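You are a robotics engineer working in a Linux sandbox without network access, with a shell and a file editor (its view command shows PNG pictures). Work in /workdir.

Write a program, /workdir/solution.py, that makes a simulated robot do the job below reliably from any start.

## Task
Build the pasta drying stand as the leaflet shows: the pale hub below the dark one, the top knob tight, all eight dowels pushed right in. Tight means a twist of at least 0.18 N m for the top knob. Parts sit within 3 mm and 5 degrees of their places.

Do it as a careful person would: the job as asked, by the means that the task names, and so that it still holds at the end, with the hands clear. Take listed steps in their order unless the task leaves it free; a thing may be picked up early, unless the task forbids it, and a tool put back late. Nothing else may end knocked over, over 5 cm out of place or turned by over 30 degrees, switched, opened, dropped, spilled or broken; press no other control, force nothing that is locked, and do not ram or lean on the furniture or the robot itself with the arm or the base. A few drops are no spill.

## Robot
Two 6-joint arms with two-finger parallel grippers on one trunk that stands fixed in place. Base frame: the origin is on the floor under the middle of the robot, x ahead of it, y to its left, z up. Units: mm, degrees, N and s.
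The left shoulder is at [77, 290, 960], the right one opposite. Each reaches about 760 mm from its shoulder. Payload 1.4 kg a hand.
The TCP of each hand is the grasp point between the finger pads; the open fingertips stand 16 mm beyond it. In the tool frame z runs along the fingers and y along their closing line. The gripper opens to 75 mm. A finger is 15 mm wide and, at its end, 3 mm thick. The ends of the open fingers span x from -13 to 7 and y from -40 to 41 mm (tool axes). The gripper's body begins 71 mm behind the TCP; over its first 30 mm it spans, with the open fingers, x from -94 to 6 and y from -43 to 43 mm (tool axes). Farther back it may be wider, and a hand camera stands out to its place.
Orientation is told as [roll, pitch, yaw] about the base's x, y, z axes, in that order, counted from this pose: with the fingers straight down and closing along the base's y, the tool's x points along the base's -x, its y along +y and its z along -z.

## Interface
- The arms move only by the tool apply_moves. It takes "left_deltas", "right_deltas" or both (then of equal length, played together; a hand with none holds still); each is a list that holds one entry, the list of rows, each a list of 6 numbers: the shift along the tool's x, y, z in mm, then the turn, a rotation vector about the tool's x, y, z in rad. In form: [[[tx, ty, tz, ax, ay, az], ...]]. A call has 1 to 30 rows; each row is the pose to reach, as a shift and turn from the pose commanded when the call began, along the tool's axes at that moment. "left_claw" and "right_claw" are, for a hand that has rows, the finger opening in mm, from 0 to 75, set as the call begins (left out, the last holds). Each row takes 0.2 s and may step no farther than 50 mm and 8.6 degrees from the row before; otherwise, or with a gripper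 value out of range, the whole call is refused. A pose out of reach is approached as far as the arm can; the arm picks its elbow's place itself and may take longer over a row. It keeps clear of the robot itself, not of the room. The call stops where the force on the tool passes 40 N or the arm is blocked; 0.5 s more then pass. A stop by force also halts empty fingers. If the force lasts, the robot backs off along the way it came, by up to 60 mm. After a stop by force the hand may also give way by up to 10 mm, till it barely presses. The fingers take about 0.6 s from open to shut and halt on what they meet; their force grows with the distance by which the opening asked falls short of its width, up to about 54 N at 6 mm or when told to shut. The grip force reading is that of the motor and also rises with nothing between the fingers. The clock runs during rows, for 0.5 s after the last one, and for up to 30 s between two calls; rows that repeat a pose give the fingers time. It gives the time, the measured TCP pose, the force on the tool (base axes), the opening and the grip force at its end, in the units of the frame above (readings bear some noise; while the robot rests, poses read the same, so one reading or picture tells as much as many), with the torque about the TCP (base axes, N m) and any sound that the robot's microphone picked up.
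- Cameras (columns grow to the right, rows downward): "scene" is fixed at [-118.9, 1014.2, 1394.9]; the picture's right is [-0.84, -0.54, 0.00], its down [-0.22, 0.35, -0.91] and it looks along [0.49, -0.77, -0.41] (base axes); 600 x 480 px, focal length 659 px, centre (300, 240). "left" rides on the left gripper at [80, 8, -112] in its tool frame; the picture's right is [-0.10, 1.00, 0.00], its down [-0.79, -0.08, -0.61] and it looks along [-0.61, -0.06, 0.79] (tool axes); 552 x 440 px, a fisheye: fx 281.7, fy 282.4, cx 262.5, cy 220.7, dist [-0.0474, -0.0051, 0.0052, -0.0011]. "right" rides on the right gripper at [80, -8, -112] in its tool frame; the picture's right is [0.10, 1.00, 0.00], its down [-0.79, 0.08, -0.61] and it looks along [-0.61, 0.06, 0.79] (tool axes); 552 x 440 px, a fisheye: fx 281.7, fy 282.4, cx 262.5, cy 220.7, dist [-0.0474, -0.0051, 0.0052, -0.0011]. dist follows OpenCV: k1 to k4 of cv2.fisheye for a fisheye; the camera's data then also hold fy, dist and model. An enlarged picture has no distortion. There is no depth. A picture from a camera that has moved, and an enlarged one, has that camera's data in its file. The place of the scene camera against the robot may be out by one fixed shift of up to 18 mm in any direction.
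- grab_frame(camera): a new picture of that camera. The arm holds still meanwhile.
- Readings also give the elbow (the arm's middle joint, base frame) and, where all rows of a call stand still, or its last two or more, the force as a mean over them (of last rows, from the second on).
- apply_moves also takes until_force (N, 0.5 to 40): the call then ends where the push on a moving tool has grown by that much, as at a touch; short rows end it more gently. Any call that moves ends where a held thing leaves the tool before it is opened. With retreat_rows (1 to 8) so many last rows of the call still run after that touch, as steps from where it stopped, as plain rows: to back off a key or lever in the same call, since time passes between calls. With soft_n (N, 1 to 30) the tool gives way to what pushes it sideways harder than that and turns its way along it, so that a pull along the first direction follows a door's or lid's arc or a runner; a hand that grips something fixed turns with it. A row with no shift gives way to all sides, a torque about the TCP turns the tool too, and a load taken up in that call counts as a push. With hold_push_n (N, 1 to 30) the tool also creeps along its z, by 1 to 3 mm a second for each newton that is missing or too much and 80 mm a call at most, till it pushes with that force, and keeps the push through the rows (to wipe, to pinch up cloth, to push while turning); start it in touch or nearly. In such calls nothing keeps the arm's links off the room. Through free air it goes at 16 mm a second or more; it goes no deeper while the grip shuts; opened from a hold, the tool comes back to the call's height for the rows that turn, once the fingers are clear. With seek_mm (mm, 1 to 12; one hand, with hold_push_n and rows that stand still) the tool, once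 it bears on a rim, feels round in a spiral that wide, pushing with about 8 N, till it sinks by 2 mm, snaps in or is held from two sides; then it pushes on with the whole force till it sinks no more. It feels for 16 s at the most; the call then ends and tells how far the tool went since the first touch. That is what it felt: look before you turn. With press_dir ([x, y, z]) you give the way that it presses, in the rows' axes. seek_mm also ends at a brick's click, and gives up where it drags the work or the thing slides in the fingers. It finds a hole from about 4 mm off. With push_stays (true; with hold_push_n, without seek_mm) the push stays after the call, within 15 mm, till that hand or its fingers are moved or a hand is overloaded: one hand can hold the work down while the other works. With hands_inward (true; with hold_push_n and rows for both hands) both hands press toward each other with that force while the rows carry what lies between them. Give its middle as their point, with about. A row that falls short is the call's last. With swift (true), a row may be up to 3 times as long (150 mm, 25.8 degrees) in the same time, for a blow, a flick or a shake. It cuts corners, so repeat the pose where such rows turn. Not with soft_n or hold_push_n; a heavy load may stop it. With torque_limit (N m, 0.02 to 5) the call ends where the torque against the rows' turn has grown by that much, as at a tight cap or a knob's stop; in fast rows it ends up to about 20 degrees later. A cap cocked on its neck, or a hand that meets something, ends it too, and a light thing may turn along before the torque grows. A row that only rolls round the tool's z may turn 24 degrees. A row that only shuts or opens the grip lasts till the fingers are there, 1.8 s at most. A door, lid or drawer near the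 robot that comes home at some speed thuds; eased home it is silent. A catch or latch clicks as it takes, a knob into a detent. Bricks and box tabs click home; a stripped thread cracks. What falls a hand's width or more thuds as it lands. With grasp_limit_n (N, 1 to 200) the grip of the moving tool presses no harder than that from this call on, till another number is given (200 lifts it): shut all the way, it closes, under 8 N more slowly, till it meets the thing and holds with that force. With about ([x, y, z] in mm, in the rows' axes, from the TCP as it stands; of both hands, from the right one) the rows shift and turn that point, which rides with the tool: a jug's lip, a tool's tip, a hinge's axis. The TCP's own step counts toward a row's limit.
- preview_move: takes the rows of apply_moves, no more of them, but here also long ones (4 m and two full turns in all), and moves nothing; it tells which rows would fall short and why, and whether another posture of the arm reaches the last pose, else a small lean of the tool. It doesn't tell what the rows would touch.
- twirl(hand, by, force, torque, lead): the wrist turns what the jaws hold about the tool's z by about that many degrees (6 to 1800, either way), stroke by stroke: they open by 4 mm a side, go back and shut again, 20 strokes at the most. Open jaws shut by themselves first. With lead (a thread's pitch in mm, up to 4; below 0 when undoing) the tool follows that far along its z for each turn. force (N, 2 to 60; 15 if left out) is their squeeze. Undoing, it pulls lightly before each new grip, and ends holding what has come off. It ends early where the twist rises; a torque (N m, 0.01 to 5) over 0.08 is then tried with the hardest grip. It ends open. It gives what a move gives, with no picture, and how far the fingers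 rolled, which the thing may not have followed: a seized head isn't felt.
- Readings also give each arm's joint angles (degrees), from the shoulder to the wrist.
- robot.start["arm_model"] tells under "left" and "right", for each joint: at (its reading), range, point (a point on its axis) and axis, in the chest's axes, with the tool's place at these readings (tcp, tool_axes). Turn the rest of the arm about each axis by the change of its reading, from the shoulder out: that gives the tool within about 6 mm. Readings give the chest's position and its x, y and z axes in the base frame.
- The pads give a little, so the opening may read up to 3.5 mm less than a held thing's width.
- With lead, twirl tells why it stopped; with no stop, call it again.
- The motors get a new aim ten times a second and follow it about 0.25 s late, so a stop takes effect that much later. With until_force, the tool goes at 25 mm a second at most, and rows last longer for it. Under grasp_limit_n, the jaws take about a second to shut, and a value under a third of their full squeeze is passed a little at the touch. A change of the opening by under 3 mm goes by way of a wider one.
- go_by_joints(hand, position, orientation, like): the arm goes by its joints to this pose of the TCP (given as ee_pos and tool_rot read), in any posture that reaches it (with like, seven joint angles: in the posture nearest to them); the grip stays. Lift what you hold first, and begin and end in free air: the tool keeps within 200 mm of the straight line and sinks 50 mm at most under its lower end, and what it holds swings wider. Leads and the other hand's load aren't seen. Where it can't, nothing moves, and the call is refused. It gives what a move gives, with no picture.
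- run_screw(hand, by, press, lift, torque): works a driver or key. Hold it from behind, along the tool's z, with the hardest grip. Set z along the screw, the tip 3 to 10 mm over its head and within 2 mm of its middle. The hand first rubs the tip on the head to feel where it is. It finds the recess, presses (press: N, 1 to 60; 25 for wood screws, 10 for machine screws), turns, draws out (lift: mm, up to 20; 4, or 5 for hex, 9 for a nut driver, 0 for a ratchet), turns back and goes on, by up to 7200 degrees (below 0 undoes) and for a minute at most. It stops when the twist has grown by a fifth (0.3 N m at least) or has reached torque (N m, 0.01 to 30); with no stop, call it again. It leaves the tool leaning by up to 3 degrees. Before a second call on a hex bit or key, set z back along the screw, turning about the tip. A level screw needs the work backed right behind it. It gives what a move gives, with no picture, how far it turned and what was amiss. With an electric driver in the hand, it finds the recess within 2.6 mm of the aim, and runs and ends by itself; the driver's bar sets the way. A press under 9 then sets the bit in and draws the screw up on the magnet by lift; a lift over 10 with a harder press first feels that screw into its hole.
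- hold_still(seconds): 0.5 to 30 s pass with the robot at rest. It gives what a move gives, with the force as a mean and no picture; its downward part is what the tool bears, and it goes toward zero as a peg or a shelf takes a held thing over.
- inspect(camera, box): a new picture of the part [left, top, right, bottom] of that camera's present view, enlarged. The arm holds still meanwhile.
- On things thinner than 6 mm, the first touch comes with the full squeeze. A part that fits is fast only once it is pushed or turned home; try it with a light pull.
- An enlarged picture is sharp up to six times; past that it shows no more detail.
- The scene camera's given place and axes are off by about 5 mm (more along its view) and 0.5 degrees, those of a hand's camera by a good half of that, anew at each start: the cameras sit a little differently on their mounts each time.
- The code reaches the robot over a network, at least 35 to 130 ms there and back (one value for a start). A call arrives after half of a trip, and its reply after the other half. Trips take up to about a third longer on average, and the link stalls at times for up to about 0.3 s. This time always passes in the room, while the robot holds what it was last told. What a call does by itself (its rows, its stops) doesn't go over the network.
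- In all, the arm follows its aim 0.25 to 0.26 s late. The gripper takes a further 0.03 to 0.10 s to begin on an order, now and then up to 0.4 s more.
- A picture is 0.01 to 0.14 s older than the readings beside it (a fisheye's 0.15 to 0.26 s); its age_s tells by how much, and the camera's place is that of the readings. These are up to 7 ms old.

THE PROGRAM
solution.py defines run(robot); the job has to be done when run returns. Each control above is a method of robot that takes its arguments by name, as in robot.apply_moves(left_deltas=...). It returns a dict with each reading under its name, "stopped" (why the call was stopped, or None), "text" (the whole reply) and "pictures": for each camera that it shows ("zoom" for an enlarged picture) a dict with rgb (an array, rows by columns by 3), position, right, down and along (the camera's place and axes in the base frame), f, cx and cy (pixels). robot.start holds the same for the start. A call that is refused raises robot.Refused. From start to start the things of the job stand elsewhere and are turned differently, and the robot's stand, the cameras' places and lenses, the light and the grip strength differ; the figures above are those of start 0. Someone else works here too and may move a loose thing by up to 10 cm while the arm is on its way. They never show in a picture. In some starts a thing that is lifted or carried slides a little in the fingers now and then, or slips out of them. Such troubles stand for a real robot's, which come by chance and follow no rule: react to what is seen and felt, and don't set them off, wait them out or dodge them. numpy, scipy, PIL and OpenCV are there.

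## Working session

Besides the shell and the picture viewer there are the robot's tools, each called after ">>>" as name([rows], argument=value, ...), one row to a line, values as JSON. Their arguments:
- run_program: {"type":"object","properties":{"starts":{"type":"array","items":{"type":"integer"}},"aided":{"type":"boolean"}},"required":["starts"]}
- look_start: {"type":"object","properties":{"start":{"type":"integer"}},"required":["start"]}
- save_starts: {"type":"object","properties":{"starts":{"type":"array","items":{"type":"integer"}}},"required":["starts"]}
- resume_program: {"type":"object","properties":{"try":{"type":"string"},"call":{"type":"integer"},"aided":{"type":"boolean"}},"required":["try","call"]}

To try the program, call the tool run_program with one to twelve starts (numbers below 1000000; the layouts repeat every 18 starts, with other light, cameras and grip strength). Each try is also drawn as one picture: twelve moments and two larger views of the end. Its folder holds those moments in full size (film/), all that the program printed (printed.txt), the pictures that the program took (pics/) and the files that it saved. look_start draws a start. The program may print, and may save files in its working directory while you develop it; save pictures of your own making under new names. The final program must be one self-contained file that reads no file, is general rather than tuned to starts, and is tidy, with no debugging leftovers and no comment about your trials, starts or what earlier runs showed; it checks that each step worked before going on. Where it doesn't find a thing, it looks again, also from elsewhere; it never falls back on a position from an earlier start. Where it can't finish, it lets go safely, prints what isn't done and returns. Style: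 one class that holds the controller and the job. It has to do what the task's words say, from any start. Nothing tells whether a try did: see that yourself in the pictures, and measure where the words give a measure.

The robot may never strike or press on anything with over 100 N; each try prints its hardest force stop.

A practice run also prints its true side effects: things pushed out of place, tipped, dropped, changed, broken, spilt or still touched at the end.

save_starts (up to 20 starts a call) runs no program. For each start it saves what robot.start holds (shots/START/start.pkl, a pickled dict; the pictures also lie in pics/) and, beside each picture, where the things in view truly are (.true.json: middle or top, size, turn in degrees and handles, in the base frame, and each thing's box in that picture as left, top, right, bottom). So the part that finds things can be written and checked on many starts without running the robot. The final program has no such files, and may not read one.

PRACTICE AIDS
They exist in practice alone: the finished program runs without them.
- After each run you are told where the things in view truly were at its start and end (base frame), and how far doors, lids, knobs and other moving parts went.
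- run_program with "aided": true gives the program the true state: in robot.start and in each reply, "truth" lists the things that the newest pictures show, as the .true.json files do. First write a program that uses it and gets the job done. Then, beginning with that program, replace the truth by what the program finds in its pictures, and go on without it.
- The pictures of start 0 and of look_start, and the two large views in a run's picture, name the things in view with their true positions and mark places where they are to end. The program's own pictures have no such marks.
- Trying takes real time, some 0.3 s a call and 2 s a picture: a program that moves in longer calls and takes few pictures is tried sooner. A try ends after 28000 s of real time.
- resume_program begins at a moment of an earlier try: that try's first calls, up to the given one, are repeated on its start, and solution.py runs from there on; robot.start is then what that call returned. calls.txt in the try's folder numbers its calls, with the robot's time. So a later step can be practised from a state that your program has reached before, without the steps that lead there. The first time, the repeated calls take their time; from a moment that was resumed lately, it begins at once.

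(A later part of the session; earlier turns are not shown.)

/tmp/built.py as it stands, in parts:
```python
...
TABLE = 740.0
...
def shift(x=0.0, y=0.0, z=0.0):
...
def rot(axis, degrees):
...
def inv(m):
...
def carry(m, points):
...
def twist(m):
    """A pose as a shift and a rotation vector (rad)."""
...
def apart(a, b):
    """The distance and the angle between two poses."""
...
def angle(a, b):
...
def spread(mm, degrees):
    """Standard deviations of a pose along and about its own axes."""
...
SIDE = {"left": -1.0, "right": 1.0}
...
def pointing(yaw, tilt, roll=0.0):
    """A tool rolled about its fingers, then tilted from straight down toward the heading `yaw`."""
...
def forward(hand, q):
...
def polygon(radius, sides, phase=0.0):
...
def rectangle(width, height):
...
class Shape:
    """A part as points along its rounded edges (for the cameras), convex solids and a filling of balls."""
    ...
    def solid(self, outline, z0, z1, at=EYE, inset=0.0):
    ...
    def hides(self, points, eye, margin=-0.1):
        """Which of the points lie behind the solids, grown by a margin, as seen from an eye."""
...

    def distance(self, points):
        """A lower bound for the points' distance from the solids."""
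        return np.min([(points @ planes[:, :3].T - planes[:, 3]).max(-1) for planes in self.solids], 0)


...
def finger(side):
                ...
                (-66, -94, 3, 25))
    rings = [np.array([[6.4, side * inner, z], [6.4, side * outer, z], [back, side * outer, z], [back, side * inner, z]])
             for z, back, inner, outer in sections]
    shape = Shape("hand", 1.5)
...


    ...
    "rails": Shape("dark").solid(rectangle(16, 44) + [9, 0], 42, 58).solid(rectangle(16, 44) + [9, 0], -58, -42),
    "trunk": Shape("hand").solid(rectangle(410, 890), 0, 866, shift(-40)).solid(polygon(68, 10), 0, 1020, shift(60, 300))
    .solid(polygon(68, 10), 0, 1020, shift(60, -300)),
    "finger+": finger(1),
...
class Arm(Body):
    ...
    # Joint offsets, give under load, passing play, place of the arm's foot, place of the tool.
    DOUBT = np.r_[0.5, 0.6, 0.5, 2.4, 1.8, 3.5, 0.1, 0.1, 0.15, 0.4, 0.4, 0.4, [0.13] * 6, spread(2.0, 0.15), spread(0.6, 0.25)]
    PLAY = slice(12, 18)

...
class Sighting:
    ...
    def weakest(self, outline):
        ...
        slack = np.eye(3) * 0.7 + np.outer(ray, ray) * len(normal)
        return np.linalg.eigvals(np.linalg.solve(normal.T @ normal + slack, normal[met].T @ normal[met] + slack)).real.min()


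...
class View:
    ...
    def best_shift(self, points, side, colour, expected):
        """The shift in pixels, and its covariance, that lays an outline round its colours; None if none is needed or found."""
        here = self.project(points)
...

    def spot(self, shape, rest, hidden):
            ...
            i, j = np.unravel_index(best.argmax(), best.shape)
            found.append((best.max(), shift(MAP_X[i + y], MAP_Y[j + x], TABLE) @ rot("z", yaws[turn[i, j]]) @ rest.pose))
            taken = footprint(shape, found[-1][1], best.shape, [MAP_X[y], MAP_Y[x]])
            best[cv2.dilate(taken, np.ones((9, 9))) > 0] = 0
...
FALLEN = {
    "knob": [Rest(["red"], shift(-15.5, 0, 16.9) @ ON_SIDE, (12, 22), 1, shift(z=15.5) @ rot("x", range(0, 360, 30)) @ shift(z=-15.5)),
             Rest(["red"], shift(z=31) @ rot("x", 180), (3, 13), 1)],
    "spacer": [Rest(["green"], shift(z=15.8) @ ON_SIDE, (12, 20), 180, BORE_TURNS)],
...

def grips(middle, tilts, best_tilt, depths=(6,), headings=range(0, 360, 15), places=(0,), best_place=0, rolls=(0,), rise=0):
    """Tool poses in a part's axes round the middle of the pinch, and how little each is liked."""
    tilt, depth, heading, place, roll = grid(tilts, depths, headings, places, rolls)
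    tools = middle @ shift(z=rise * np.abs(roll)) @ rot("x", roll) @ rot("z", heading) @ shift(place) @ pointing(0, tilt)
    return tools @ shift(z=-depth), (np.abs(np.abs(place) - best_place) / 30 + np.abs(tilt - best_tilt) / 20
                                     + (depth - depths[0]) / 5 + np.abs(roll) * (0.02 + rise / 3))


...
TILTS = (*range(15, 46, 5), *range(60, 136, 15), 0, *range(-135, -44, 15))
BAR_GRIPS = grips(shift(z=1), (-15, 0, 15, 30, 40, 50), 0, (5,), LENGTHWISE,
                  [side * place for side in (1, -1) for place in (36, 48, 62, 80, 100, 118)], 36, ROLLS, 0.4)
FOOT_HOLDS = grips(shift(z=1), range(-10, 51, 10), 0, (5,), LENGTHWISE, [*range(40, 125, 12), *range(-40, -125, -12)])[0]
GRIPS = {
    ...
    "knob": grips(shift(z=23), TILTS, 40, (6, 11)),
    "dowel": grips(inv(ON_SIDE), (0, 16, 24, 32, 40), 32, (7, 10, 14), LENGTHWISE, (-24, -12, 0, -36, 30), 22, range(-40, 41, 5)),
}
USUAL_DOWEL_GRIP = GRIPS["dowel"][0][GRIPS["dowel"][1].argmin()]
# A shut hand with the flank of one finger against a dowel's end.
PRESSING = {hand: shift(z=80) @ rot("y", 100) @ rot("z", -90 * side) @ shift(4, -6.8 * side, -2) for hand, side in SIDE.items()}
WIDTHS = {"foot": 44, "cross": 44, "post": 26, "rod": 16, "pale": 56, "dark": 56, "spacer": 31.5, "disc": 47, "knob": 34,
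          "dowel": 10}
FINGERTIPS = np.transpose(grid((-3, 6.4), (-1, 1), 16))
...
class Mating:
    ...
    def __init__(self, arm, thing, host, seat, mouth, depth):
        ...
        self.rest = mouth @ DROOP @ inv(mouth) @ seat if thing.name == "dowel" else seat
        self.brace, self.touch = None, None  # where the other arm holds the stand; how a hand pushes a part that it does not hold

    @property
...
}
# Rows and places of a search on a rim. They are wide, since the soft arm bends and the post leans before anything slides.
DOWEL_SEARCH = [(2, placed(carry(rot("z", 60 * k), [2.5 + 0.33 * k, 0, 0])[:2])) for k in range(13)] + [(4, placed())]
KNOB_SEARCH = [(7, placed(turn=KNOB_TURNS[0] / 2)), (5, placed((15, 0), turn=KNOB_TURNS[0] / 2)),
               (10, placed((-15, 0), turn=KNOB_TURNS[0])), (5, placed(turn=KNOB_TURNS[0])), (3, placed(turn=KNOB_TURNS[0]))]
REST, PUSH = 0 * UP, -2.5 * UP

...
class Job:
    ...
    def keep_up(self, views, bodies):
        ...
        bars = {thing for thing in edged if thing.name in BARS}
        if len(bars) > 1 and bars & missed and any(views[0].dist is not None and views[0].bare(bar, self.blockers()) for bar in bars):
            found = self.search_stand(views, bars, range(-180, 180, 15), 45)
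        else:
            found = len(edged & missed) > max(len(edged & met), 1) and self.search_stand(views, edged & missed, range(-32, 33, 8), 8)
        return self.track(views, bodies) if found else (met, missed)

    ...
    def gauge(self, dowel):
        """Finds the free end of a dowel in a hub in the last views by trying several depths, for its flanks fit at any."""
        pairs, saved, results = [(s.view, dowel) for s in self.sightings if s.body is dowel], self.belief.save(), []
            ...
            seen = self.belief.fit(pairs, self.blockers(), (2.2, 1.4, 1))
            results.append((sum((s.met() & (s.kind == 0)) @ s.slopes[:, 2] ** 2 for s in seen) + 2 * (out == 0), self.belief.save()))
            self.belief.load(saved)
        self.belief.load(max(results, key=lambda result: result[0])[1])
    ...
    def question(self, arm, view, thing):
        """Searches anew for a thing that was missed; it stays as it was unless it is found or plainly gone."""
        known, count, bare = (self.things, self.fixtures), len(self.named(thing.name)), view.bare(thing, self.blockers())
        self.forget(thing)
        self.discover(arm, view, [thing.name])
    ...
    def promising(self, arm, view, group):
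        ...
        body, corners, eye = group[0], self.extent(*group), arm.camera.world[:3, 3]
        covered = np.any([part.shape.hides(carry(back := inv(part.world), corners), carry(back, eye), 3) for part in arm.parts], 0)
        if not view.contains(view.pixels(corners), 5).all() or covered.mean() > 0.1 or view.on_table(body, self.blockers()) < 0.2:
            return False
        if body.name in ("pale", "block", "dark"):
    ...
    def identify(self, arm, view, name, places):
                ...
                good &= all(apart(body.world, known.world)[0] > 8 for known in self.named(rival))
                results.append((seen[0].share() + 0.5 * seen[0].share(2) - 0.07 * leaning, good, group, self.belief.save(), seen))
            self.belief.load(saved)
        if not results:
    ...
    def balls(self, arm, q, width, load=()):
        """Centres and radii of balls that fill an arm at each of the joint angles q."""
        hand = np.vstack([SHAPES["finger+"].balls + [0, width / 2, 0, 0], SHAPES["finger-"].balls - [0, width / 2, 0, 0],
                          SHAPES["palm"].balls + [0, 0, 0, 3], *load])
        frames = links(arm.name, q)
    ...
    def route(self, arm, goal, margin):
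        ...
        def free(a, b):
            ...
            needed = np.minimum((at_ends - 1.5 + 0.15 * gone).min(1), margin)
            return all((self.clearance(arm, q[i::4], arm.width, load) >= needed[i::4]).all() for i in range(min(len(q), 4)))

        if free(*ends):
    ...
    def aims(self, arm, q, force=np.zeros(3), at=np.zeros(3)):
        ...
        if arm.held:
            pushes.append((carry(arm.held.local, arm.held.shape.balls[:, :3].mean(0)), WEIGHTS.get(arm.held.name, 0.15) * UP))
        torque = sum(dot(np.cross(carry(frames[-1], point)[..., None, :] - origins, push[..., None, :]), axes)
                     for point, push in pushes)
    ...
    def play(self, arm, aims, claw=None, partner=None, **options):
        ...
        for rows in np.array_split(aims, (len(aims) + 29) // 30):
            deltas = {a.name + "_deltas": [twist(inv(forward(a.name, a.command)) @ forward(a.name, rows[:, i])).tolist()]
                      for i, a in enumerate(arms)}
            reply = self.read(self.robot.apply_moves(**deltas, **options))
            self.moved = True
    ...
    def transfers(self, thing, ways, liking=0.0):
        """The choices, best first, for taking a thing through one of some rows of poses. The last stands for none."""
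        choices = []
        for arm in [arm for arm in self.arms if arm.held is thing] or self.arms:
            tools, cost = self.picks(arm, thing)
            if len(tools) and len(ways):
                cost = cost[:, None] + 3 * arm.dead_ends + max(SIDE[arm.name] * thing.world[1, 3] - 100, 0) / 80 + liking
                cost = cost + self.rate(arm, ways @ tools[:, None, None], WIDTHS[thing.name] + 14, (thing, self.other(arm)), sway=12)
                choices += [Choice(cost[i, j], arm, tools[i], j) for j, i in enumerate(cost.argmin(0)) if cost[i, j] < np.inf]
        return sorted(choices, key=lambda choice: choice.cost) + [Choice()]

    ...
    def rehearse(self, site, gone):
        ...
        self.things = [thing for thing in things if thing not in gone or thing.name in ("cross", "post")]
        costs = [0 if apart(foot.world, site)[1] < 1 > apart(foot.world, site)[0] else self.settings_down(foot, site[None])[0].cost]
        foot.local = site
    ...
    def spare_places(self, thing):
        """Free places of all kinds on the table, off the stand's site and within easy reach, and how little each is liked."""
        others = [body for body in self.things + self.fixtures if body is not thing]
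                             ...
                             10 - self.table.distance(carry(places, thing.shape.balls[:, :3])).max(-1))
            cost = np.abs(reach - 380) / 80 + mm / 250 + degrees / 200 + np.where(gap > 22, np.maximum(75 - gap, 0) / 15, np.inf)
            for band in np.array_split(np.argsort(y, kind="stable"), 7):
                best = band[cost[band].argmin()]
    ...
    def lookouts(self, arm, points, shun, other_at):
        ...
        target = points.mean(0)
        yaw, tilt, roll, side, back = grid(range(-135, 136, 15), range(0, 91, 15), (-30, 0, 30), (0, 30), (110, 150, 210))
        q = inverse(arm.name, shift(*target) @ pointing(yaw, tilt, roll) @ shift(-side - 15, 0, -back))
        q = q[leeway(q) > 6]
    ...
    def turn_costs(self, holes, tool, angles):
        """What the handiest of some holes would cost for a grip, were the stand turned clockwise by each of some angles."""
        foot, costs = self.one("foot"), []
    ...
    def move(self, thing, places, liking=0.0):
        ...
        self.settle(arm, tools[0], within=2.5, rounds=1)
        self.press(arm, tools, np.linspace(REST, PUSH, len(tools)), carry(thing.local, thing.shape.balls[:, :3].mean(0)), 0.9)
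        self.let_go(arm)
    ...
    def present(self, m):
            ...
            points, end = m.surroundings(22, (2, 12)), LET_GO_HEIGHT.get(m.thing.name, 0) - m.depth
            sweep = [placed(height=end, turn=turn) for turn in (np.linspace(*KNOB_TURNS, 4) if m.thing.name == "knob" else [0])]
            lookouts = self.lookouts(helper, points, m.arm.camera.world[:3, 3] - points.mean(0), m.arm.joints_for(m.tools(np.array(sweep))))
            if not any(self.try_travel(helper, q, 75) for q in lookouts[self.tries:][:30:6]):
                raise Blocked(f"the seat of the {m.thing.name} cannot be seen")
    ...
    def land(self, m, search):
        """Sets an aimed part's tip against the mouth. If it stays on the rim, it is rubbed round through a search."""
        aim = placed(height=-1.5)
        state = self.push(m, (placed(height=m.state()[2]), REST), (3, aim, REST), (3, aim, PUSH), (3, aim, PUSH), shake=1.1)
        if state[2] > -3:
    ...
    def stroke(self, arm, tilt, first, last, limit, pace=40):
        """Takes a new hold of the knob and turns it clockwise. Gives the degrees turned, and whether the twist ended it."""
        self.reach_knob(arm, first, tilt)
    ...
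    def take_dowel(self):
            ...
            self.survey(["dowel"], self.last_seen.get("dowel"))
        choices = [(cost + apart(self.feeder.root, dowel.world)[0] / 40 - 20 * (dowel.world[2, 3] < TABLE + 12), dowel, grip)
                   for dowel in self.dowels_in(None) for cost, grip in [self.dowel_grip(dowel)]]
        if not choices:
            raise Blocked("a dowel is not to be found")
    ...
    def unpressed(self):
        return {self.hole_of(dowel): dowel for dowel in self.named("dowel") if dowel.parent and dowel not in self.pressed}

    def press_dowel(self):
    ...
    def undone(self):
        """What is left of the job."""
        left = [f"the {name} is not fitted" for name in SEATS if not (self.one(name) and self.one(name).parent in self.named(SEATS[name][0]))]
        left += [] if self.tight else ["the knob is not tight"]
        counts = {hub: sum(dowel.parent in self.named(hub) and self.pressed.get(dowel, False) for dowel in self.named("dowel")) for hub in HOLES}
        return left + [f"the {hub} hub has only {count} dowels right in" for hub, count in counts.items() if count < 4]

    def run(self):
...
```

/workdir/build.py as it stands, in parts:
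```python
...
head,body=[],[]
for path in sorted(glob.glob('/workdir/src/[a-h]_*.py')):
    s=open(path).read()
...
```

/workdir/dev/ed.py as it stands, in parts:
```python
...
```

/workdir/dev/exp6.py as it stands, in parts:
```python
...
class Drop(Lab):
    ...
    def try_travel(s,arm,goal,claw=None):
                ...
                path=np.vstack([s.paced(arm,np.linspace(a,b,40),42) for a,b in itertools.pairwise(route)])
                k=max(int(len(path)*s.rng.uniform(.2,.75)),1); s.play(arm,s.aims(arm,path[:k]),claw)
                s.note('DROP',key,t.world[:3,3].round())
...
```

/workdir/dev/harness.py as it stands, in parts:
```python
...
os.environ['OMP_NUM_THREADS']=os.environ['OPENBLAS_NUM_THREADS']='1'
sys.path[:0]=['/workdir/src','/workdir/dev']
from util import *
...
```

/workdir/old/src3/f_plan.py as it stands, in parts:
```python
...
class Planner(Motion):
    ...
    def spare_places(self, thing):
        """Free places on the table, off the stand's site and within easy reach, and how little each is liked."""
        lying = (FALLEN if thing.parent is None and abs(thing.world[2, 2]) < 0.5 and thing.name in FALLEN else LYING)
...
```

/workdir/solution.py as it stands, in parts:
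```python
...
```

```bash
cd /workdir; cat > /tmp/e5.py <<'EOF'
import sys,glob; sys.path.insert(0,'/workdir/dev')
from ed import *
def anysub(a,b):
    fs=[f for f in glob.glob('/workdir/src/[a-h]_*.py') if a in open(f).read()]; assert len(fs)==1,(a,fs); sub(fs[0],a,b)
P=[
('''    rings = [np.array([[6.4, side * inner, z], [6.4, side * outer, z], [back, side * outer, z], [back, side * inner, z]])
''','''    rings = [np.array([[6.4, inner, z], [6.4, outer, z], [back, outer, z], [back, inner, z]]) * [1, side, 1]
'''),
('''    "trunk": Shape("hand").solid(rectangle(410, 890), 0, 866, shift(-40)).solid(polygon(68, 10), 0, 1020, shift(60, 300))
    .solid(''','''    "trunk": Shape("hand").solid(rectangle(410, 890), 0, 866, shift(-40))
    .solid(polygon(68, 10), 0, 1020, shift(60, 300)).solid('''),
('''0.4, 0.4, 0.4, [0.13] * 6, spread(2.0''','''0.4, 0.4, 0.4, [0.13] * 6,
                  spread(2.0'''),
('''        return np.linalg.eigvals(np.linalg.solve(normal.T @ normal + slack, normal[met].T @ normal[met] + slack)).real.min()
''','''        shares = np.linalg.solve(normal.T @ normal + slack, normal[met].T @ normal[met] + slack)
        return np.linalg.eigvals(shares).real.min()
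'''),
('''"""The shift in pixels, and its covariance, that lays an outline round its colours; None if none is needed or found."""''',
 '''"""The shift in pixels, and its covariance, that lays an outline round its colours, if one is needed."""'''),
('''            found.append((best.max(), shift(MAP_X[i + y], MAP_Y[j + x], TABLE) @ rot("z", yaws[turn[i, j]]) @ rest.pose))
            taken = footprint(shape, found[-1][1], best''','''            place = shift(MAP_X[i + y], MAP_Y[j + x], TABLE) @ rot("z", yaws[turn[i, j]]) @ rest.pose
            found.append((best.max(), place))
            taken = footprint(shape, place, best'''),
('''(12, 22), 1, shift(z=15.5) @ rot''','''(12, 22), 1,
                  shift(z=15.5) @ rot'''),
('''places=(0,), best_place=0, rolls=(0,), rise=0):''','''places=(0,), best_place=0,
          rolls=(0,), rise=0):'''),
('''    tools = middle @ shift(z=rise * np.abs(roll)) @ rot("x", roll) @ rot("z", heading) @ shift(place) @ pointing(0, tilt)
    return tools @ shift(z=-depth), (np.abs(np.abs(place) - best_place) / 30 + np.abs(tilt - best_tilt) / 20
                                     + (depth - depths[0]) / 5 + np.abs(roll) * (0.02 + rise / 3))
''','''    pinches = middle @ shift(z=rise * np.abs(roll)) @ rot("x", roll) @ rot("z", heading) @ shift(place)
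    cost = np.abs(np.abs(place) - best_place) / 30 + np.abs(tilt - best_tilt) / 20 + (depth - depths[0]) / 5
    return pinches @ pointing(0, tilt) @ shift(z=-depth), cost + np.abs(roll) * (0.02 + rise / 3)
'''),
('''(5,), LENGTHWISE, [*range(40''','''(5,), LENGTHWISE,
                   [*range(40'''),
('''(-24, -12, 0, -36, 30), 22, range''','''(-24, -12, 0, -36, 30), 22,
                   range'''),
('''-6.8 * side, -2) for hand''','''-6.8 * side, -2)
            for hand'''),
('''"disc": 47, "knob": 34,
          "dowel": 10}''','''"disc": 47,
          "knob": 34, "dowel": 10}'''),
('''        self.brace, self.touch = None, None  # where the other arm holds the stand; how a hand pushes a part that it does not hold
''','''        self.brace = None  # the joint angles at which the other arm holds the stand
        self.touch = None  # the tool's pose on a part that it pushes without holding it
'''),
('''# Rows and places of a search on a rim. They are wide, since the soft arm bends and the post leans before anything slides.''',
 '''# Rows and places of a search on a rim. They are wide, since the arm bends and the post leans before anything slides.'''),
('''KNOB_SEARCH = [(7, placed(turn=KNOB_TURNS[0] / 2)), (5, placed((15, 0), turn=KNOB_TURNS[0] / 2)),
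               (10, placed((-15, 0), turn=KNOB_TURNS[0])), (5, placed(turn=KNOB_TURNS[0])), (3, placed(turn=KNOB_TURNS[0]))]
''','''KNOB_SEARCH = [(rows, placed((side, 0), turn=share * KNOB_TURNS[0]))
               for rows, side, share in ((7, 0, 0.5), (5, 15, 0.5), (10, -15, 1), (5, 0, 1), (3, 0, 1))]
'''),
('''        if len(bars) > 1 and bars & missed and any(views[0].dist is not None and views[0].bare(bar, self.blockers()) for bar in bars):
            found = self.search_stand(views, bars, range(-180, 180, 15), 45)
        else:
            found = len(edged & missed) > max(len(edged & met), 1) and self.search_stand(views, edged & missed, range(-32, 33, 8), 8)
''','''        doubtful, found = len(bars) > 1 and bars & missed and views[0].dist is not None, False
        if doubtful and any(views[0].bare(bar, self.blockers()) for bar in bars):
            found = self.search_stand(views, bars, range(-180, 180, 15), 45)
        elif len(edged & missed) > max(len(edged & met), 1):
            found = self.search_stand(views, edged & missed, range(-32, 33, 8), 8)
'''),
('''"""Finds the free end of a dowel in a hub in the last views by trying several depths, for its flanks fit at any."""''',
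 '''"""Finds the free end of a dowel in a hub in the last views. Its flanks fit at any depth, so several are tried."""'''.replace(" in the last views","")),
('''            results.append((sum((s.met() & (s.kind == 0)) @ s.slopes[:, 2] ** 2 for s in seen) + 2 * (out == 0), self.belief.save()))
''','''            end_points = sum((s.met() & (s.kind == 0)) @ s.slopes[:, 2] ** 2 for s in seen)
            results.append((end_points + 2 * (out == 0), self.belief.save()))
'''),
('''        known, count, bare = (self.things, self.fixtures), len(self.named(thing.name)), view.bare(thing, self.blockers())
''','''        known, count = (self.things, self.fixtures), len(self.named(thing.name))
        bare = view.bare(thing, self.blockers())
'''),
('''        covered = np.any([part.shape.hides(carry(back := inv(part.world), corners), carry(back, eye), 3) for part in arm.parts], 0)
        if not view.contains(view.pixels(corners), 5).all() or covered.mean() > 0.1 or view.on_table(body, self.blockers()) < 0.2:
''','''        covered = np.any([part.shape.hides(carry(inv(part.world), corners), carry(inv(part.world), eye), 3)
                          for part in arm.parts], 0)
        in_sight = view.contains(view.pixels(corners), 5).all() and covered.mean() <= 0.1
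        if not in_sight or view.on_table(body, self.blockers()) < 0.2:
'''),
('''                results.append((seen[0].share() + 0.5 * seen[0].share(2) - 0.07 * leaning, good, group, self.belief.save(), seen))
''','''                score = seen[0].share() + 0.5 * seen[0].share(2) - 0.07 * leaning
                results.append((score, good, group, self.belief.save(), seen))
'''),
('''        hand = np.vstack([SHAPES["finger+"].balls + [0, width / 2, 0, 0], SHAPES["finger-"].balls - [0, width / 2, 0, 0],
''','''        opened = np.array([0, width / 2, 0, 0])
        hand = np.vstack([SHAPES["finger+"].balls + opened, SHAPES["finger-"].balls - opened,
'''),
('''>= needed[i::4]).all() for i''','''>= needed[i::4]).all()
                       for i'''),
('''            pushes.append((carry(arm.held.local, arm.held.shape.balls[:, :3].mean(0)), WEIGHTS.get(arm.held.name, 0.15) * UP))
''','''            pushes.append((carry(arm.held.local, arm.held.shape.middle()), WEIGHTS.get(arm.held.name, 0.15) * UP))
'''),
('''carry(thing.local, thing.shape.balls[:, :3].mean(0)), 0.9)''','''carry(thing.local, thing.shape.middle()), 0.9)'''),
('''    def distance(self, points):
''','''    def middle(self):
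        return self.balls[:, :3].mean(0)

    def distance(self, points):
'''),
('''            deltas = {a.name + "_deltas": [twist(inv(forward(a.name, a.command)) @ forward(a.name, rows[:, i])).tolist()]
                      for i, a in enumerate(arms)}
''','''            steps = [inv(forward(a.name, a.command)) @ forward(a.name, rows[:, i]) for i, a in enumerate(arms)]
            deltas = {a.name + "_deltas": [twist(step).tolist()] for a, step in zip(arms, steps)}
'''),
('''                cost = cost[:, None] + 3 * arm.dead_ends + max(SIDE[arm.name] * thing.world[1, 3] - 100, 0) / 80 + liking
                cost = cost + self.rate(arm, ways @ tools[:, None, None], WIDTHS[thing.name] + 14, (thing, self.other(arm)), sway=12)
                choices += [Choice(cost[i, j], arm, tools[i], j) for j, i in enumerate(cost.argmin(0)) if cost[i, j] < np.inf]
''','''                across, width = max(SIDE[arm.name] * thing.world[1, 3] - 100, 0), WIDTHS[thing.name] + 14
                cost = cost[:, None] + 3 * arm.dead_ends + across / 80 + liking
                cost = cost + self.rate(arm, ways @ tools[:, None, None], width, (thing, self.other(arm)), sway=12)
                choices += [Choice(cost[i, j], arm, tools[i], j)
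                            for j, i in enumerate(cost.argmin(0)) if cost[i, j] < np.inf]
'''),
('''        costs = [0 if apart(foot.world, site)[1] < 1 > apart(foot.world, site)[0] else self''','''        costs = [0 if max(apart(foot.world, site)) < 1 else self'''),
('''"""Free places of all kinds on the table, off the stand's site and within easy reach, and how little each is liked."""''',
 '''"""Free places on the table, off the stand's site and within easy reach, and how little each is liked."""'''),
('''            cost = np.abs(reach - 380) / 80 + mm / 250 + degrees / 200 + np.where(gap > 22''','''            cost = np.abs(reach - 380) / 80 + mm / 250 + degrees / 200
            cost += np.where(gap > 22'''),
('''(-30, 0, 30), (0, 30), (110, 150, 210))''','''(-30, 0, 30), (0, 30),
                                           (110, 150, 210))'''),
('''"""What the handiest of some holes would cost for a grip, were the stand turned clockwise by each of some angles."""''',
 '''"""What the handiest of some holes would cost for a grip, with the stand turned clockwise by each angle."""'''),
('''            sweep = [placed(height=end, turn=turn) for turn in (np.linspace(*KNOB_TURNS, 4) if m.thing.name == "knob" else [0])]
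            lookouts = self.lookouts(helper, points, m.arm.camera.world[:3, 3] - points.mean(0), m.arm.joints_for(m.tools(np.array(sweep))))
''','''            angles = np.linspace(*KNOB_TURNS, 4) if m.thing.name == "knob" else [0]
            sweep = m.arm.joints_for(m.tools(np.array([placed(height=end, turn=turn) for turn in angles])))
            lookouts = self.lookouts(helper, points, m.arm.camera.world[:3, 3] - points.mean(0), sweep)
'''),
('''        aim = placed(height=-1.5)
        state = self.push(m, (placed(height=m.state()[2]), REST), (3, aim''','''        start, aim = placed(height=m.state()[2]), placed(height=-1.5)
        state = self.push(m, (start, REST), (3, aim'''),
('''"""Takes a new hold of the knob and turns it clockwise. Gives the degrees turned, and whether the twist ended it."""''',
 '''"""Grips the knob anew and turns it clockwise. Gives the degrees turned, and whether the twist ended it."""'''),
('''        choices = [(cost + apart(self.feeder.root, dowel.world)[0] / 40 - 20 * (dowel.world[2, 3] < TABLE + 12), dowel, grip)
                   for dowel in self.dowels_in(None) for cost, grip in [self.dowel_grip(dowel)]]
''','''        choices = []
        for dowel in self.dowels_in(None):
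            (cost, grip), fallen = self.dowel_grip(dowel), dowel.world[2, 3] < TABLE + 12
            choices.append((cost + apart(self.feeder.root, dowel.world)[0] / 40 - 20 * fallen, dowel, grip))
'''),
('''        return {self.hole_of(dowel): dowel for dowel in self.named("dowel") if dowel.parent and dowel not in self.pressed}
''','''        dowels = [dowel for name in HOLES for dowel in self.dowels_in(self.one(name))]
        return {self.hole_of(dowel): dowel for dowel in dowels if dowel not in self.pressed}
'''),
('''        left = [f"the {name} is not fitted" for name in SEATS if not (self.one(name) and self.one(name).parent in self.named(SEATS[name][0]))]
        left += [] if self.tight else ["the knob is not tight"]
        counts = {hub: sum(dowel.parent in self.named(hub) and self.pressed.get(dowel, False) for dowel in self.named("dowel")) for hub in HOLES}
        return left + [f"the {hub} hub has only {count} dowels right in" for hub, count in counts.items() if count < 4]
''','''        left = [f"the {name} is not fitted" for name, (host, *_) in SEATS.items()
                if not any(thing.parent in self.named(host) for thing in self.named(name))]
        left += [] if self.tight else ["the knob is not tight"]
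        for hub in HOLES:
            count = sum(home for dowel, home in self.pressed.items() if dowel.parent in self.named(hub))
            left += [f"the {hub} hub has only {count} dowels right in"] if count < 4 else []
        return left
'''),
]
for a,b in P: anysub(a,b)
EOF
cp -r src /tmp/src_before; python3 /tmp/e5.py; python3 build.py /tmp/built.py; python3 dev/lint.py /tmp/built.py 120; cat /tmp/orc_all.txt; ls -la /tmp/o_0*.txt | tail -20
```

```text
2470 lines, longest 120
unused []
0 long
-rw-r--r-- 1 agent agent 637 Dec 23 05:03 /tmp/o_032_start1.txt
-rw-r--r-- 1 agent agent 468 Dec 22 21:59 /tmp/o_032_start14.txt
-rw-r--r-- 1 agent agent 463 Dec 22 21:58 /tmp/o_032_start5.txt
-rw-r--r-- 1 agent agent 214 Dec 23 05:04 /tmp/o_033_start0.txt
-rw-r--r-- 1 agent agent 185 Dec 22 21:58 /tmp/o_033_start15.txt
-rw-r--r-- 1 agent agent 164 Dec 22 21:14 /tmp/o_033_start7.txt
-rw-r--r-- 1 agent agent 177 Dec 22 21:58 /tmp/o_033_start9.txt
-rw-r--r-- 1 agent agent 192 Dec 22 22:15 /tmp/o_034_start2.txt
-rw-r--r-- 1 agent agent 462 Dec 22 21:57 /tmp/o_034_start4.txt
-rw-r--r-- 1 agent agent 164 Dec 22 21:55 /tmp/o_034_start6.txt
-rw-r--r-- 1 agent agent 164 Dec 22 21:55 /tmp/o_034_start8.txt
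-rw-r--r-- 1 agent agent 165 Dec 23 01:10 /tmp/o_035_start12.txt
-rw-r--r-- 1 agent agent 185 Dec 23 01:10 /tmp/o_035_start15.txt
-rw-r--r-- 1 agent agent 165 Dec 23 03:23 /tmp/o_037_start16.txt
-rw-r--r-- 1 agent agent 163 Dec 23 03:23 /tmp/o_037_start17.txt
-rw-r--r-- 1 agent agent   0 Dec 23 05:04 /tmp/o_037_start3.txt
-rw-r--r-- 1 agent agent   0 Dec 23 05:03 /tmp/o_038_start2.txt
```

```bash
cd /workdir; python3 - <<'EOF'
import sys; sys.path.insert(0,'dev')
from ed import *
sub('h_job.py','''            count = sum(home for dowel, home in self.pressed.items() if dowel.parent in self.named(hub))
''','''            dowels = [dowel for dowel in self.named("dowel") if dowel.parent in self.named(hub)]
            count = sum(self.pressed.get(dowel, True) for dowel in dowels)
''')
EOF
sleep 480; for r in 033_start0 032_start1 038_start2 037_start3 034_start4 038_start5 038_start6 033_start7 034_start8 033_start9 035_start10 035_start11 035_start12 037_start13 038_start14 035_start15; do find /tmp/o_$r.txt -mmin -20 -exec cat {} \; 2>/dev/null; echo; done | grep -v '^$' | cut -c1-400
```

```text
== 033_start0 ok calls 1231 t 1434 cpu 70
cross left 7.8|put aside cross|cross left 2.0|post right 2.6|OUT OF SIGHT right|rod right 2.7|pale right 1.3|spacer right 1.7|dark right 1.2|disc right 2.7|knob right 0.8|
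== 032_start1 GIVE UP a dowel is not to be found calls 1144 t 1270 cpu 47
put aside post|cross left 1.3|post right 4.5|rod right 0.6|pale right 1.3|spacer right 1.5|dark right 1.0|disc right 2.4|knob right 0.7|
1080 TROUBLE a dowel is not to be found Blocked < add_dowel take_dowel
1090 TROUBLE a dowel is not to be found Blocked < add_dowel take_dowel
1099 TROUBLE a dowel is not to be found Blocked < add_dowel take_dowel
1108 TROUBLE a dowel is not to be found Blocked < add_dowel take_dowel
1117 TROUBLE a dowel is not to be found Blocked < add_dowel take_dowel
1126 TROUBLE a dowel is not to be found Blocked < add_dowel take_dowel
== 038_start2 ok calls 1272 t 1487 cpu 80
cross left 1.9|post None inf|put aside post|post right 1.9|rod right 0.9|pale right 1.6|spacer left 1.8|dark right 1.6|disc right 3.8|knob right 1.2|
== 037_start3 ok calls 1195 t 1393 cpu 77
cross left 1.9|post right 4.5|OUT OF SIGHT right|rod right 0.6|pale right 1.4|spacer right 1.7|dark right 1.3|disc right 2.7|knob right 0.8|
== 034_start4 GIVE UP a dowel is not to be found calls 1133 t 1261 cpu 57
put aside post|cross left 2.9|post right 1.9|rod right 0.6|pale right 1.7|spacer left 1.5|dark right 1.1|disc right 2.4|knob right 0.8|
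1069 TROUBLE a dowel is not to be found Blocked < add_dowel take_dowel
1079 TROUBLE a dowel is not to be found Blocked < add_dowel take_dowel
1088 TROUBLE a dowel is not to be found Blocked < add_dowel take_dowel
1097 TROUBLE a dowel is not to be found Blocked < add_dowel take_dowel
1106 TROUBLE a dowel is not to be found Blocked < add_dowel take_dowel
1115 TROUBLE a dowel is not to be found Blocked < add_dowel take_dowel
== 038_start5 ok calls 1237 t 1473 cpu 54
put aside post|cross left 1.9|post right 1.0|rod right 1.3|pale right 1.6|spacer right 1.9|dark right 1.2|disc right 2.6|knob right 1.0|
== 038_start6 ok calls 1197 t 1415 cpu 55
cross left 2.6|post right 2.0|rod right 0.6|pale right 1.3|spacer right 1.7|dark right 1.2|disc right 2.4|knob right 0.8|
== 033_start7 ok calls 1178 t 1372 cpu 77
cross left 3.5|post right 1.6|rod right 0.8|pale right 1.3|spacer right 1.9|dark right 1.2|disc right 2.7|knob right 0.8|
== 034_start8 ok calls 1200 t 1443 cpu 77
cross right 4.1|post right 1.8|rod right 0.6|pale right 1.3|spacer left 2.1|dark right 1.2|disc right 2.6|knob right 0.8|
== 033_start9 ok calls 1185 t 1412 cpu 90
put aside disc|cross left 1.7|post right 2.5|rod right 1.1|pale left 4.0|spacer left 1.7|dark right 1.0|disc right 2.4|knob right 1.4|
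== 035_start10 ok calls 1178 t 1357 cpu 80
cross left 2.5|post right 1.4|rod right 0.7|pale right 1.7|spacer right 1.5|dark right 1.1|disc right 2.4|knob right 1.0|
== 035_start11 ok calls 1199 t 1398 cpu 77
cross left 2.3|post right 3.8|OUT OF SIGHT right|rod right 0.8|pale right 1.5|spacer right 1.8|dark right 1.3|disc right 2.8|knob right 0.8|
== 035_start12 ok calls 1190 t 1424 cpu 72
cross left 1.9|post right 3.7|rod right 0.6|pale right 1.2|spacer right 1.7|dark right 1.0|disc right 2.4|knob right 0.8|
== 037_start13 ok calls 1233 t 1448 cpu 46
put aside post|put aside spacer|cross right 1.9|post right 1.5|rod right 1.7|pale right 1.4|spacer right 1.6|dark right 1.0|disc right 2.6|knob right 1.0|
== 038_start14 ok calls 1177 t 1407 cpu 63
cross left 1.8|post right 3.0|OUT OF SIGHT right|rod right 1.5|pale right 1.5|spacer right 1.8|dark right 1.2|disc right 2.6|knob right 0.8|
== 035_start15 ok calls 1222 t 1379 cpu 41
cross right 2.0|post right 1.7|OUT OF SIGHT right|rod right 0.8|pale right 1.7|spacer right 1.7|dark right 1.0|disc right 2.4|knob right 0.8|
```

```bash
cd /workdir; python3 - <<'EOF'
import sys,json,glob; sys.path.insert(0,'dev')
from lab import *
for run in sorted(glob.glob('runs/03[2-8]_start*')):
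    if not os.path.exists(run+'/ck_01.pkl'): continue
    s=pickle.load(open(run+'/ck_01.pkl','rb'))[0]; k=int(run.split('start')[1])
    T={}
    for f in glob.glob(f'shots/{k}/pics/*.true.json')+glob.glob(f'shots/{k}/*.true.json'):
        J=json.load(open(f)); J=J if isinstance(J,list) else J.get('things',J)
        for t in J:
            if t['name']=='dowel': T[tuple(np.round(t['centre'][:2]))]=t
    D=np.array([d.world[:2,3] for d in s.named('dowel')]); miss=[c for c in T if np.linalg.norm(D-c,axis=1).min()>15]
    print(run[5:],len(D),'missing',[tuple(map(int,c)) for c in miss],[n for n in NAMES if s.lacking(n)],'farthest',max(T),'%.0f'%max(np.hypot(c[0]-60,c[1]-300) for c in T))
EOF
grep "identify dowel" runs/034_start4/log.txt | cut -c1-100 | head -20
```

```text
032_start0 8 missing [(548, 328)] [] farthest (np.float64(711.0), np.float64(285.0)) 651
032_start1 7 missing [(474, 402)] ['dowel'] farthest (np.float64(641.0), np.float64(423.0)) 594
032_start14 7 missing [(468, 296)] ['dowel'] farthest (np.float64(636.0), np.float64(284.0)) 576
032_start5 7 missing [(414, 435)] ['dowel'] farthest (np.float64(579.0), np.float64(467.0)) 545
033_start0 8 missing [] [] farthest (np.float64(711.0), np.float64(285.0)) 651
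033_start15 8 missing [] [] farthest (np.float64(708.0), np.float64(235.0)) 651
033_start7 8 missing [] [] farthest (np.float64(568.0), np.float64(394.0)) 517
033_start9 8 missing [] [] farthest (np.float64(521.0), np.float64(454.0)) 486
034_start2 8 missing [] [] farthest (np.float64(690.0), np.float64(425.0)) 642
034_start4 7 missing [(378, 466)] ['dowel'] farthest (np.float64(546.0), np.float64(461.0)) 512
034_start6 8 missing [] [] farthest (np.float64(710.0), np.float64(256.0)) 651
034_start8 8 missing [] [] farthest (np.float64(679.0), np.float64(393.0)) 626
035_start10 8 missing [] [] farthest (np.float64(517.0), np.float64(399.0)) 468
035_start11 8 missing [] [] farthest (np.float64(670.0), np.float64(412.0)) 620
035_start12 8 missing [] [] farthest (np.float64(628.0), np.float64(369.0)) 572
035_start15 8 missing [] [] farthest (np.float64(708.0), np.float64(235.0)) 651
037_start13 8 missing [(669, 470)] [] farthest (np.float64(669.0), np.float64(470.0)) 632
037_start16 8 missing [] [] farthest (np.float64(640.0), np.float64(342.0)) 582
037_start17 8 missing [] [] farthest (np.float64(619.0), np.float64(466.0)) 583
037_start3 8 missing [] [] farthest (np.float64(709.0), np.float64(372.0)) 653
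038_start14 8 missing [] [] farthest (np.float64(636.0), np.float64(284.0)) 576
038_start2 8 missing [] [] farthest (np.float64(690.0), np.float64(425.0)) 642
038_start5 8 missing [] [] farthest (np.float64(579.0), np.float64(467.0)) 545
038_start6 8 missing [] [] farthest (np.float64(710.0), np.float64(256.0)) 651
20 11.7 identify dowel [316. 417.] dowel False [0.35]
32 23.3 identify dowel [502. 462.] dowel True [0.95]
33 23.3 identify dowel [460. 462.] dowel True [1.]
34 23.3 identify dowel [418. 465.] dowel True [1.]
43 32.5 identify dowel [544. 459.] dowel True [1.]
63 62.7 identify dowel [505. 462.] dowel True [0.98]
76 80.3 identify dowel [337. 468.] dowel True [0.98]
77 80.3 identify dowel [292. 468.] dowel True [0.98]
78 80.3 identify dowel [250. 471.] dowel True [1.]
85 90.8 identify dowel [547. 462.] dowel True [0.99]
120 146.6 identify dowel [379. 465.] dowel True [0.96]
125 166.8 identify dowel [574. 294.] dowel False [0.37]
```

```bash
cd /workdir; cat > dev/same.py <<'EOF'
"""replays stretches of a run with the present source and checks that the commands are the same. same.py RUN ck:last ..."""
from lab import *
import exp6,harness
class Same(Replay):
    def __getattr__(s,k):
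        def g(**kw):
            if not s.L: raise Stop
            n,kk,old,r=s.L.pop(0)
            bad=kk!=k or any(key not in kw or np.shape(old[key])!=np.shape(kw[key]) or 'deltas' in key and np.abs(np.array(old[key])-kw[key]).max()>.05 for key in old)
            if bad: print('differs at',n,kk,k); raise Stop
            return r
        return g
run=sys.argv[1]
for a in sys.argv[2:]:
    ck,last=a.split(':'); n=pickle.load(open(f'/workdir/runs/{run}/ck_{ck}.pkl','rb'))[1]
    s,_=resume(Same(run,int(last),n),f'{run}/ck_{ck}.pkl'); k=int(ck); Lab.checkpoint=lambda *a,**k:0; Lab.snap=lambda *a:0
    steps=[(s.first_look,),(s.lay_foot,)]+[(s.fit,x) for x in SEATS]+[(s.tighten,)]
    try:
        for st in steps[k:]: s.persist(*st)
        s.add_dowels()
    except Stop: pass
    print(a,n,'->',s.robot.n,s.undone(),flush=True)
EOF
(python3 dev/same.py 038_start14 01:335 09:800 > /tmp/s1.txt 2>&1 &); time python3 dev/same.py 038_start14 16:1400; sleep 20; cat /tmp/s1.txt
```

```text
16:1400 1128 -> 1401 []
Trouble: dropped on purpose
differs at 181 apply_moves apply_moves
01:335 60 -> 181 ['the post is not fitted', 'the rod is not fitted', 'the pale is not fitted', 'the spacer is not fitted', 'the dark is not fitted', 'the disc is not fitted', 'the knob is not fitted', 'the knob is not tight', 'the pale hub has only 0 dowels right in', 'the dark hub has only 0 dowels right in']
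09:800 600 -> 801 ['the pale hub has only 0 dowels right in', 'the dark hub has only 0 dowels right in']
real	0m55.357s
user	0m53.970s
sys	0m0.731s
```

```bash
cd /workdir; sed -i "s/^DROPS=.*/DROPS={18:[],19:['dowel1'],22:['dowel5'],27:['dowel2','dowel7']}/; s/s.rng.uniform(.2,.75)/s.rng.uniform(.05,.3)/" dev/exp6.py; python3 -c "import solution"; rm -rf old/src7; cp -r src old/src7; cat solution.py
```

```text
import sys; sys.path.insert(0,'/workdir/dev')
from exp6 import run
```

>>> run_program(starts=[18,19,22,27], aided=true)

```text
start 18: the program ran to its end; ended at 1892 s after 1288 calls; force stops 0; side effects: none; picture: runs/039_start18/film.png
truly, at the start (base frame, mm): drilled foot bar middle [567.0, 143.0, 755.0], turned -180.0 degrees; cross bar middle [686.0, -41.0, 755.0], turned -83.0 degrees; post middle [538.0, -225.0, 753.0], turned -91.0 degrees; lifting rod middle [718.0, -283.0, 818.0], turned -176.0 degrees; pale hub middle [396.0, -293.0, 754.0], turned -86.0 degrees; dowel middle [426.0, 359.0, 757.0], turned 165.0 degrees; dowel middle [467.0, 349.0, 757.0], turned 165.0 degrees; dowel middle [508.0, 338.0, 757.0], turned 165.0 degrees; dowel middle [548.0, 328.0, 757.0], turned 165.0 degrees; dark hub middle [485.0, -339.0, 754.0], turned -63.0 degrees; dowel middle [589.0, 317.0, 757.0], turned 165.0 degrees; dowel middle [630.0, 306.0, 757.0], turned 165.0 degrees; dowel middle [670.0, 296.0, 757.0], turned 165.0 degrees; dowel middle [711.0, 285.0, 757.0], turned 165.0 degrees; spacer middle [537.0, -162.0, 760.0], turned 55.0 degrees; cover disc middle [495.0, -442.0, 745.0], turned 15.0 degrees
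truly, at the end (base frame, mm): drilled foot bar middle [441.0, -71.0, 755.0], turned -172.0 degrees; cross bar middle [441.0, -71.0, 755.0], turned 98.0 degrees; post middle [441.0, -71.0, 894.0], turned 97.0 degrees; lifting rod middle [337.0, -85.0, 815.0], turned -69.0 degrees; pale hub middle [441.0, -71.0, 944.0], turned 6.0 degrees; dowel middle [384.0, -143.0, 940.0], turned -21.0 degrees; dowel middle [512.0, -129.0, 940.0], turned -146.0 degrees; dowel middle [498.0, 1.0, 940.0], turned -55.0 degrees; dowel middle [369.0, -14.0, 940.0], turned -123.0 degrees; dark hub middle [441.0, -71.0, 1012.0], turned 96.0 degrees; dowel middle [432.0, 20.0, 1008.0], turned -169.0 degrees; dowel middle [532.0, -60.0, 1008.0], turned -85.0 degrees; dowel middle [349.0, -80.0, 1007.0], turned -79.0 degrees; dowel middle [451.0, -162.0, 1008.0], turned 24.0 degrees; spacer middle [441.0, -71.0, 978.0], turned -174.0 degrees; cover disc middle [441.0, -71.0, 1031.0], turned -175.0 degrees
The stand is built.
calls 1288

start 19: the program ran to its end; ended at 117 s after 119 calls; force stops 0; side effects: tree foot is still touched; picture: runs/039_start19/film.png
truly, at the start (base frame, mm): drilled foot bar middle [657.0, 210.0, 755.0], turned 7.0 degrees; cross bar middle [436.0, 95.0, 755.0], turned -71.0 degrees; post middle [498.0, -89.0, 753.0], turned -96.0 degrees; lifting rod middle [561.0, -275.0, 818.0], turned -165.0 degrees; pale hub middle [367.0, -268.0, 754.0], turned -178.0 degrees; dowel middle [349.0, 386.0, 757.0], turned -173.0 degrees; dowel middle [391.0, 392.0, 757.0], turned -173.0 degrees; dowel middle [432.0, 397.0, 757.0], turned -173.0 degrees; dowel middle [474.0, 402.0, 757.0], turned -173.0 degrees; dark hub middle [476.0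, -239.0, 754.0], turned 100.0 degrees; dowel middle [516.0, 407.0, 757.0], turned -173.0 degrees; dowel middle [557.0, 412.0, 757.0], turned -173.0 degrees; dowel middle [599.0, 417.0, 757.0], turned -173.0 degrees; dowel middle [641.0, 423.0, 757.0], turned -173.0 degrees; spacer middle [400.0, -342.0, 760.0], turned -50.0 degrees; cover disc middle [601.0, -187.0, 745.0], turned 124.0 degrees
truly, at the end (base frame, mm): drilled foot bar middle [657.0, 210.0, 755.0], turned 7.0 degrees; cross bar middle [436.0, 95.0, 755.0], turned -71.0 degrees; post middle [548.0, -418.0, 753.0], turned -60.0 degrees; lifting rod middle [561.0, -275.0, 818.0], turned -165.0 degrees; pale hub middle [367.0, -268.0, 754.0], turned -178.0 degrees; dowel middle [349.0, 386.0, 757.0], turned -173.0 degrees; dowel middle [391.0, 392.0, 757.0], turned -173.0 degrees; dowel middle [432.0, 397.0, 757.0], turned -173.0 degrees; dowel middle [474.0, 402.0, 757.0], turned -173.0 degrees; dark hub middle [476.0, -239.0, 754.0], turned 100.0 degrees; dowel middle [516.0, 407.0, 757.0], turned -173.0 degrees; dowel middle [557.0, 412.0, 757.0], turned -173.0 degrees; dowel middle [599.0, 417.0, 757.0], turned -173.0 degrees; dowel middle [641.0, 423.0, 757.0], turned -173.0 degrees; spacer middle [400.0, -342.0, 760.0], turned -50.0 degrees; cover disc middle [601.0, -187.0, 745.0], turned 124.0 degrees
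Trouble: out of reach
Trouble: out of reach
Trouble: out of reach
Trouble: out of reach
Trouble: out of reach
Trouble: out of reach
Trouble: out of reach
Trouble: out of reach
Giving up: out of reach.
Trouble: out of reach
Trouble: out of reach
Trouble: out of reach
Trouble: out of reach
Trouble: out of reach
Trouble: out of reach
Trouble: out of reach
Trouble: out of reach
Giving up: out of reach.
Not done: the cross is not fitted; the post is not fitted; the rod is not fitted; the pale is not fitted; the spacer is not fitted; the dark is not fitted; the disc is not fitted; the knob is not fitted; the knob is not tight; the pale hub has only 0 dowels right in; the dark hub has only 0 dowels right in.
calls 119

start 22: the program ran to its end; ended at 290 s after 229 calls; force stops 0; side effects: none; picture: runs/039_start22/film.png
truly, at the start (base frame, mm): drilled foot bar middle [323.0, 139.0, 755.0], turned 105.0 degrees; cross bar middle [614.0, 360.0, 755.0], turned 84.0 degrees; post middle [377.0, -78.0, 753.0], turned -104.0 degrees; lifting rod middle [480.0, -221.0, 818.0], turned 165.0 degrees; pale hub middle [268.0, -206.0, 754.0], turned 115.0 degrees; dowel middle [252.0, 469.0, 757.0], turned 179.0 degrees; dowel middle [294.0, 468.0, 757.0], turned 179.0 degrees; dowel middle [336.0, 467.0, 757.0], turned 179.0 degrees; dowel middle [378.0, 466.0, 757.0], turned 179.0 degrees; dark hub middle [368.0, -236.0, 754.0], turned 83.0 degrees; dowel middle [420.0, 465.0, 757.0], turned 179.0 degrees; dowel middle [462.0, 464.0, 757.0], turned 179.0 degrees; dowel middle [504.0, 463.0, 757.0], turned 179.0 degrees; dowel middle [546.0, 461.0, 757.0], turned 179.0 degrees; spacer middle [479.0, 147.0, 760.0], turned -103.0 degrees; cover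 disc middle [491.0, -309.0, 745.0], turned 165.0 degrees
truly, at the end (base frame, mm): drilled foot bar middle [340.0, 16.0, 755.0], turned -29.0 degrees; cross bar middle [435.0, 280.0, 755.0], turned 180.0 degrees; post middle [373.0, -82.0, 753.0], turned -119.0 degrees; lifting rod middle [480.0, -221.0, 818.0], turned 165.0 degrees; pale hub middle [268.0, -206.0, 754.0], turned 115.0 degrees; dowel middle [252.0, 469.0, 757.0], turned 179.0 degrees; dowel middle [294.0, 468.0, 757.0], turned 179.0 degrees; dowel middle [336.0, 467.0, 757.0], turned 179.0 degrees; dowel middle [378.0, 466.0, 757.0], turned 179.0 degrees; dark hub middle [368.0, -236.0, 754.0], turned 83.0 degrees; dowel middle [420.0, 465.0, 757.0], turned 179.0 degrees; dowel middle [462.0, 464.0, 757.0], turned 179.0 degrees; dowel middle [504.0, 463.0, 757.0], turned 179.0 degrees; dowel middle [546.0, 461.0, 757.0], turned 179.0 degrees; spacer middle [479.0, 147.0, 760.0], turned -103.0 degrees; cover disc middle [491.0, -309.0, 745.0], turned 165.0 degrees
Trouble: the post has slipped out
Trouble: stopped in row 2 (right hand): the held thing left the tool; the commanded pose is now the measured one
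Trouble: the seat of the cross cannot be seen
Trouble: stopped in row 5 (left hand): the held thing left the tool; the commanded pose is now the measured one
Trouble: the seat of the cross cannot be seen
Trouble: the seat of the cross cannot be seen
Trouble: the seat of the cross cannot be seen
Trouble: the seat of the cross cannot be seen
Giving up: the seat of the cross cannot be seen.
Not done: the cross is not fitted; the post is not fitted; the rod is not fitted; the pale is not fitted; the spacer is not fitted; the dark is not fitted; the disc is not fitted; the knob is not fitted; the knob is not tight; the pale hub has only 0 dowels right in; the dark hub has only 0 dowels right in.
calls 229

start 27: the program ran to its end; ended at 225 s after 171 calls; force stops 0; side effects: tree cross is still touched; picture: runs/039_start27/film.png
truly, at the start (base frame, mm): drilled foot bar middle [607.0, 105.0, 755.0], turned 115.0 degrees; cross bar middle [354.0, 108.0, 755.0], turned 50.0 degrees; post middle [395.0, -182.0, 753.0], turned -87.0 degrees; lifting rod middle [531.0, -313.0, 818.0], turned 171.0 degrees; pale hub middle [239.0, -254.0, 754.0], turned -107.0 degrees; dowel middle [249.0, 341.0, 757.0], turned -157.0 degrees; dowel middle [288.0, 357.0, 757.0], turned -157.0 degrees; dowel middle [327.0, 374.0, 757.0], turned -157.0 degrees; dowel middle [366.0, 390.0, 757.0], turned -157.0 degrees; dark hub middle [366.0, -305.0, 754.0], turned -78.0 degrees; dowel middle [404.0, 406.0, 757.0], turned -157.0 degrees; dowel middle [443.0, 422.0, 757.0], turned -157.0 degrees; dowel middle [482.0, 438.0, 757.0], turned -157.0 degrees; dowel middle [521.0, 454.0, 757.0], turned -157.0 degrees; spacer middle [493.0, 46.0, 760.0], turned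 155.0 degrees; cover disc middle [419.0, -56.0, 745.0], turned 90.0 degrees
truly, at the end (base frame, mm): drilled foot bar middle [356.0, -16.0, 755.0], turned -136.0 degrees; cross bar middle [359.0, -18.0, 770.0], turned -45.0 degrees; post middle [395.0, -182.0, 753.0], turned -87.0 degrees; lifting rod middle [531.0, -313.0, 818.0], turned 171.0 degrees; pale hub middle [239.0, -254.0, 754.0], turned -107.0 degrees; dowel middle [249.0, 341.0, 757.0], turned -157.0 degrees; dowel middle [288.0, 357.0, 757.0], turned -157.0 degrees; dowel middle [327.0, 374.0, 757.0], turned -157.0 degrees; dowel middle [366.0, 390.0, 757.0], turned -157.0 degrees; dark hub middle [366.0, -305.0, 754.0], turned -78.0 degrees; dowel middle [404.0, 406.0, 757.0], turned -157.0 degrees; dowel middle [443.0, 422.0, 757.0], turned -157.0 degrees; dowel middle [482.0, 438.0, 757.0], turned -157.0 degrees; spacer middle [493.0, 46.0, 760.0], turned 155.0 degrees; cover disc middle [429.0, -421.0, 745.0], turned 90.0 degrees; top knob middle [242.0, -332.0, 755.0], turned -143.0 degrees
Trouble: out of reach
Trouble: out of reach
Trouble: out of reach
Trouble: out of reach
Trouble: out of reach
Trouble: out of reach
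Trouble: out of reach
Trouble: out of reach
Giving up: out of reach.
Trouble: out of reach
Trouble: out of reach
Trouble: out of reach
Trouble: out of reach
Trouble: out of reach
Trouble: out of reach
Trouble: out of reach
Trouble: out of reach
Giving up: out of reach.
Not done: the cross is not fitted; the post is not fitted; the rod is not fitted; the pale is not fitted; the spacer is not fitted; the dark is not fitted; the disc is not fitted; the knob is not fitted; the knob is not tight; the pale hub has only 0 dowels right in; the dark hub has only 0 dowels right in.
calls 171
```

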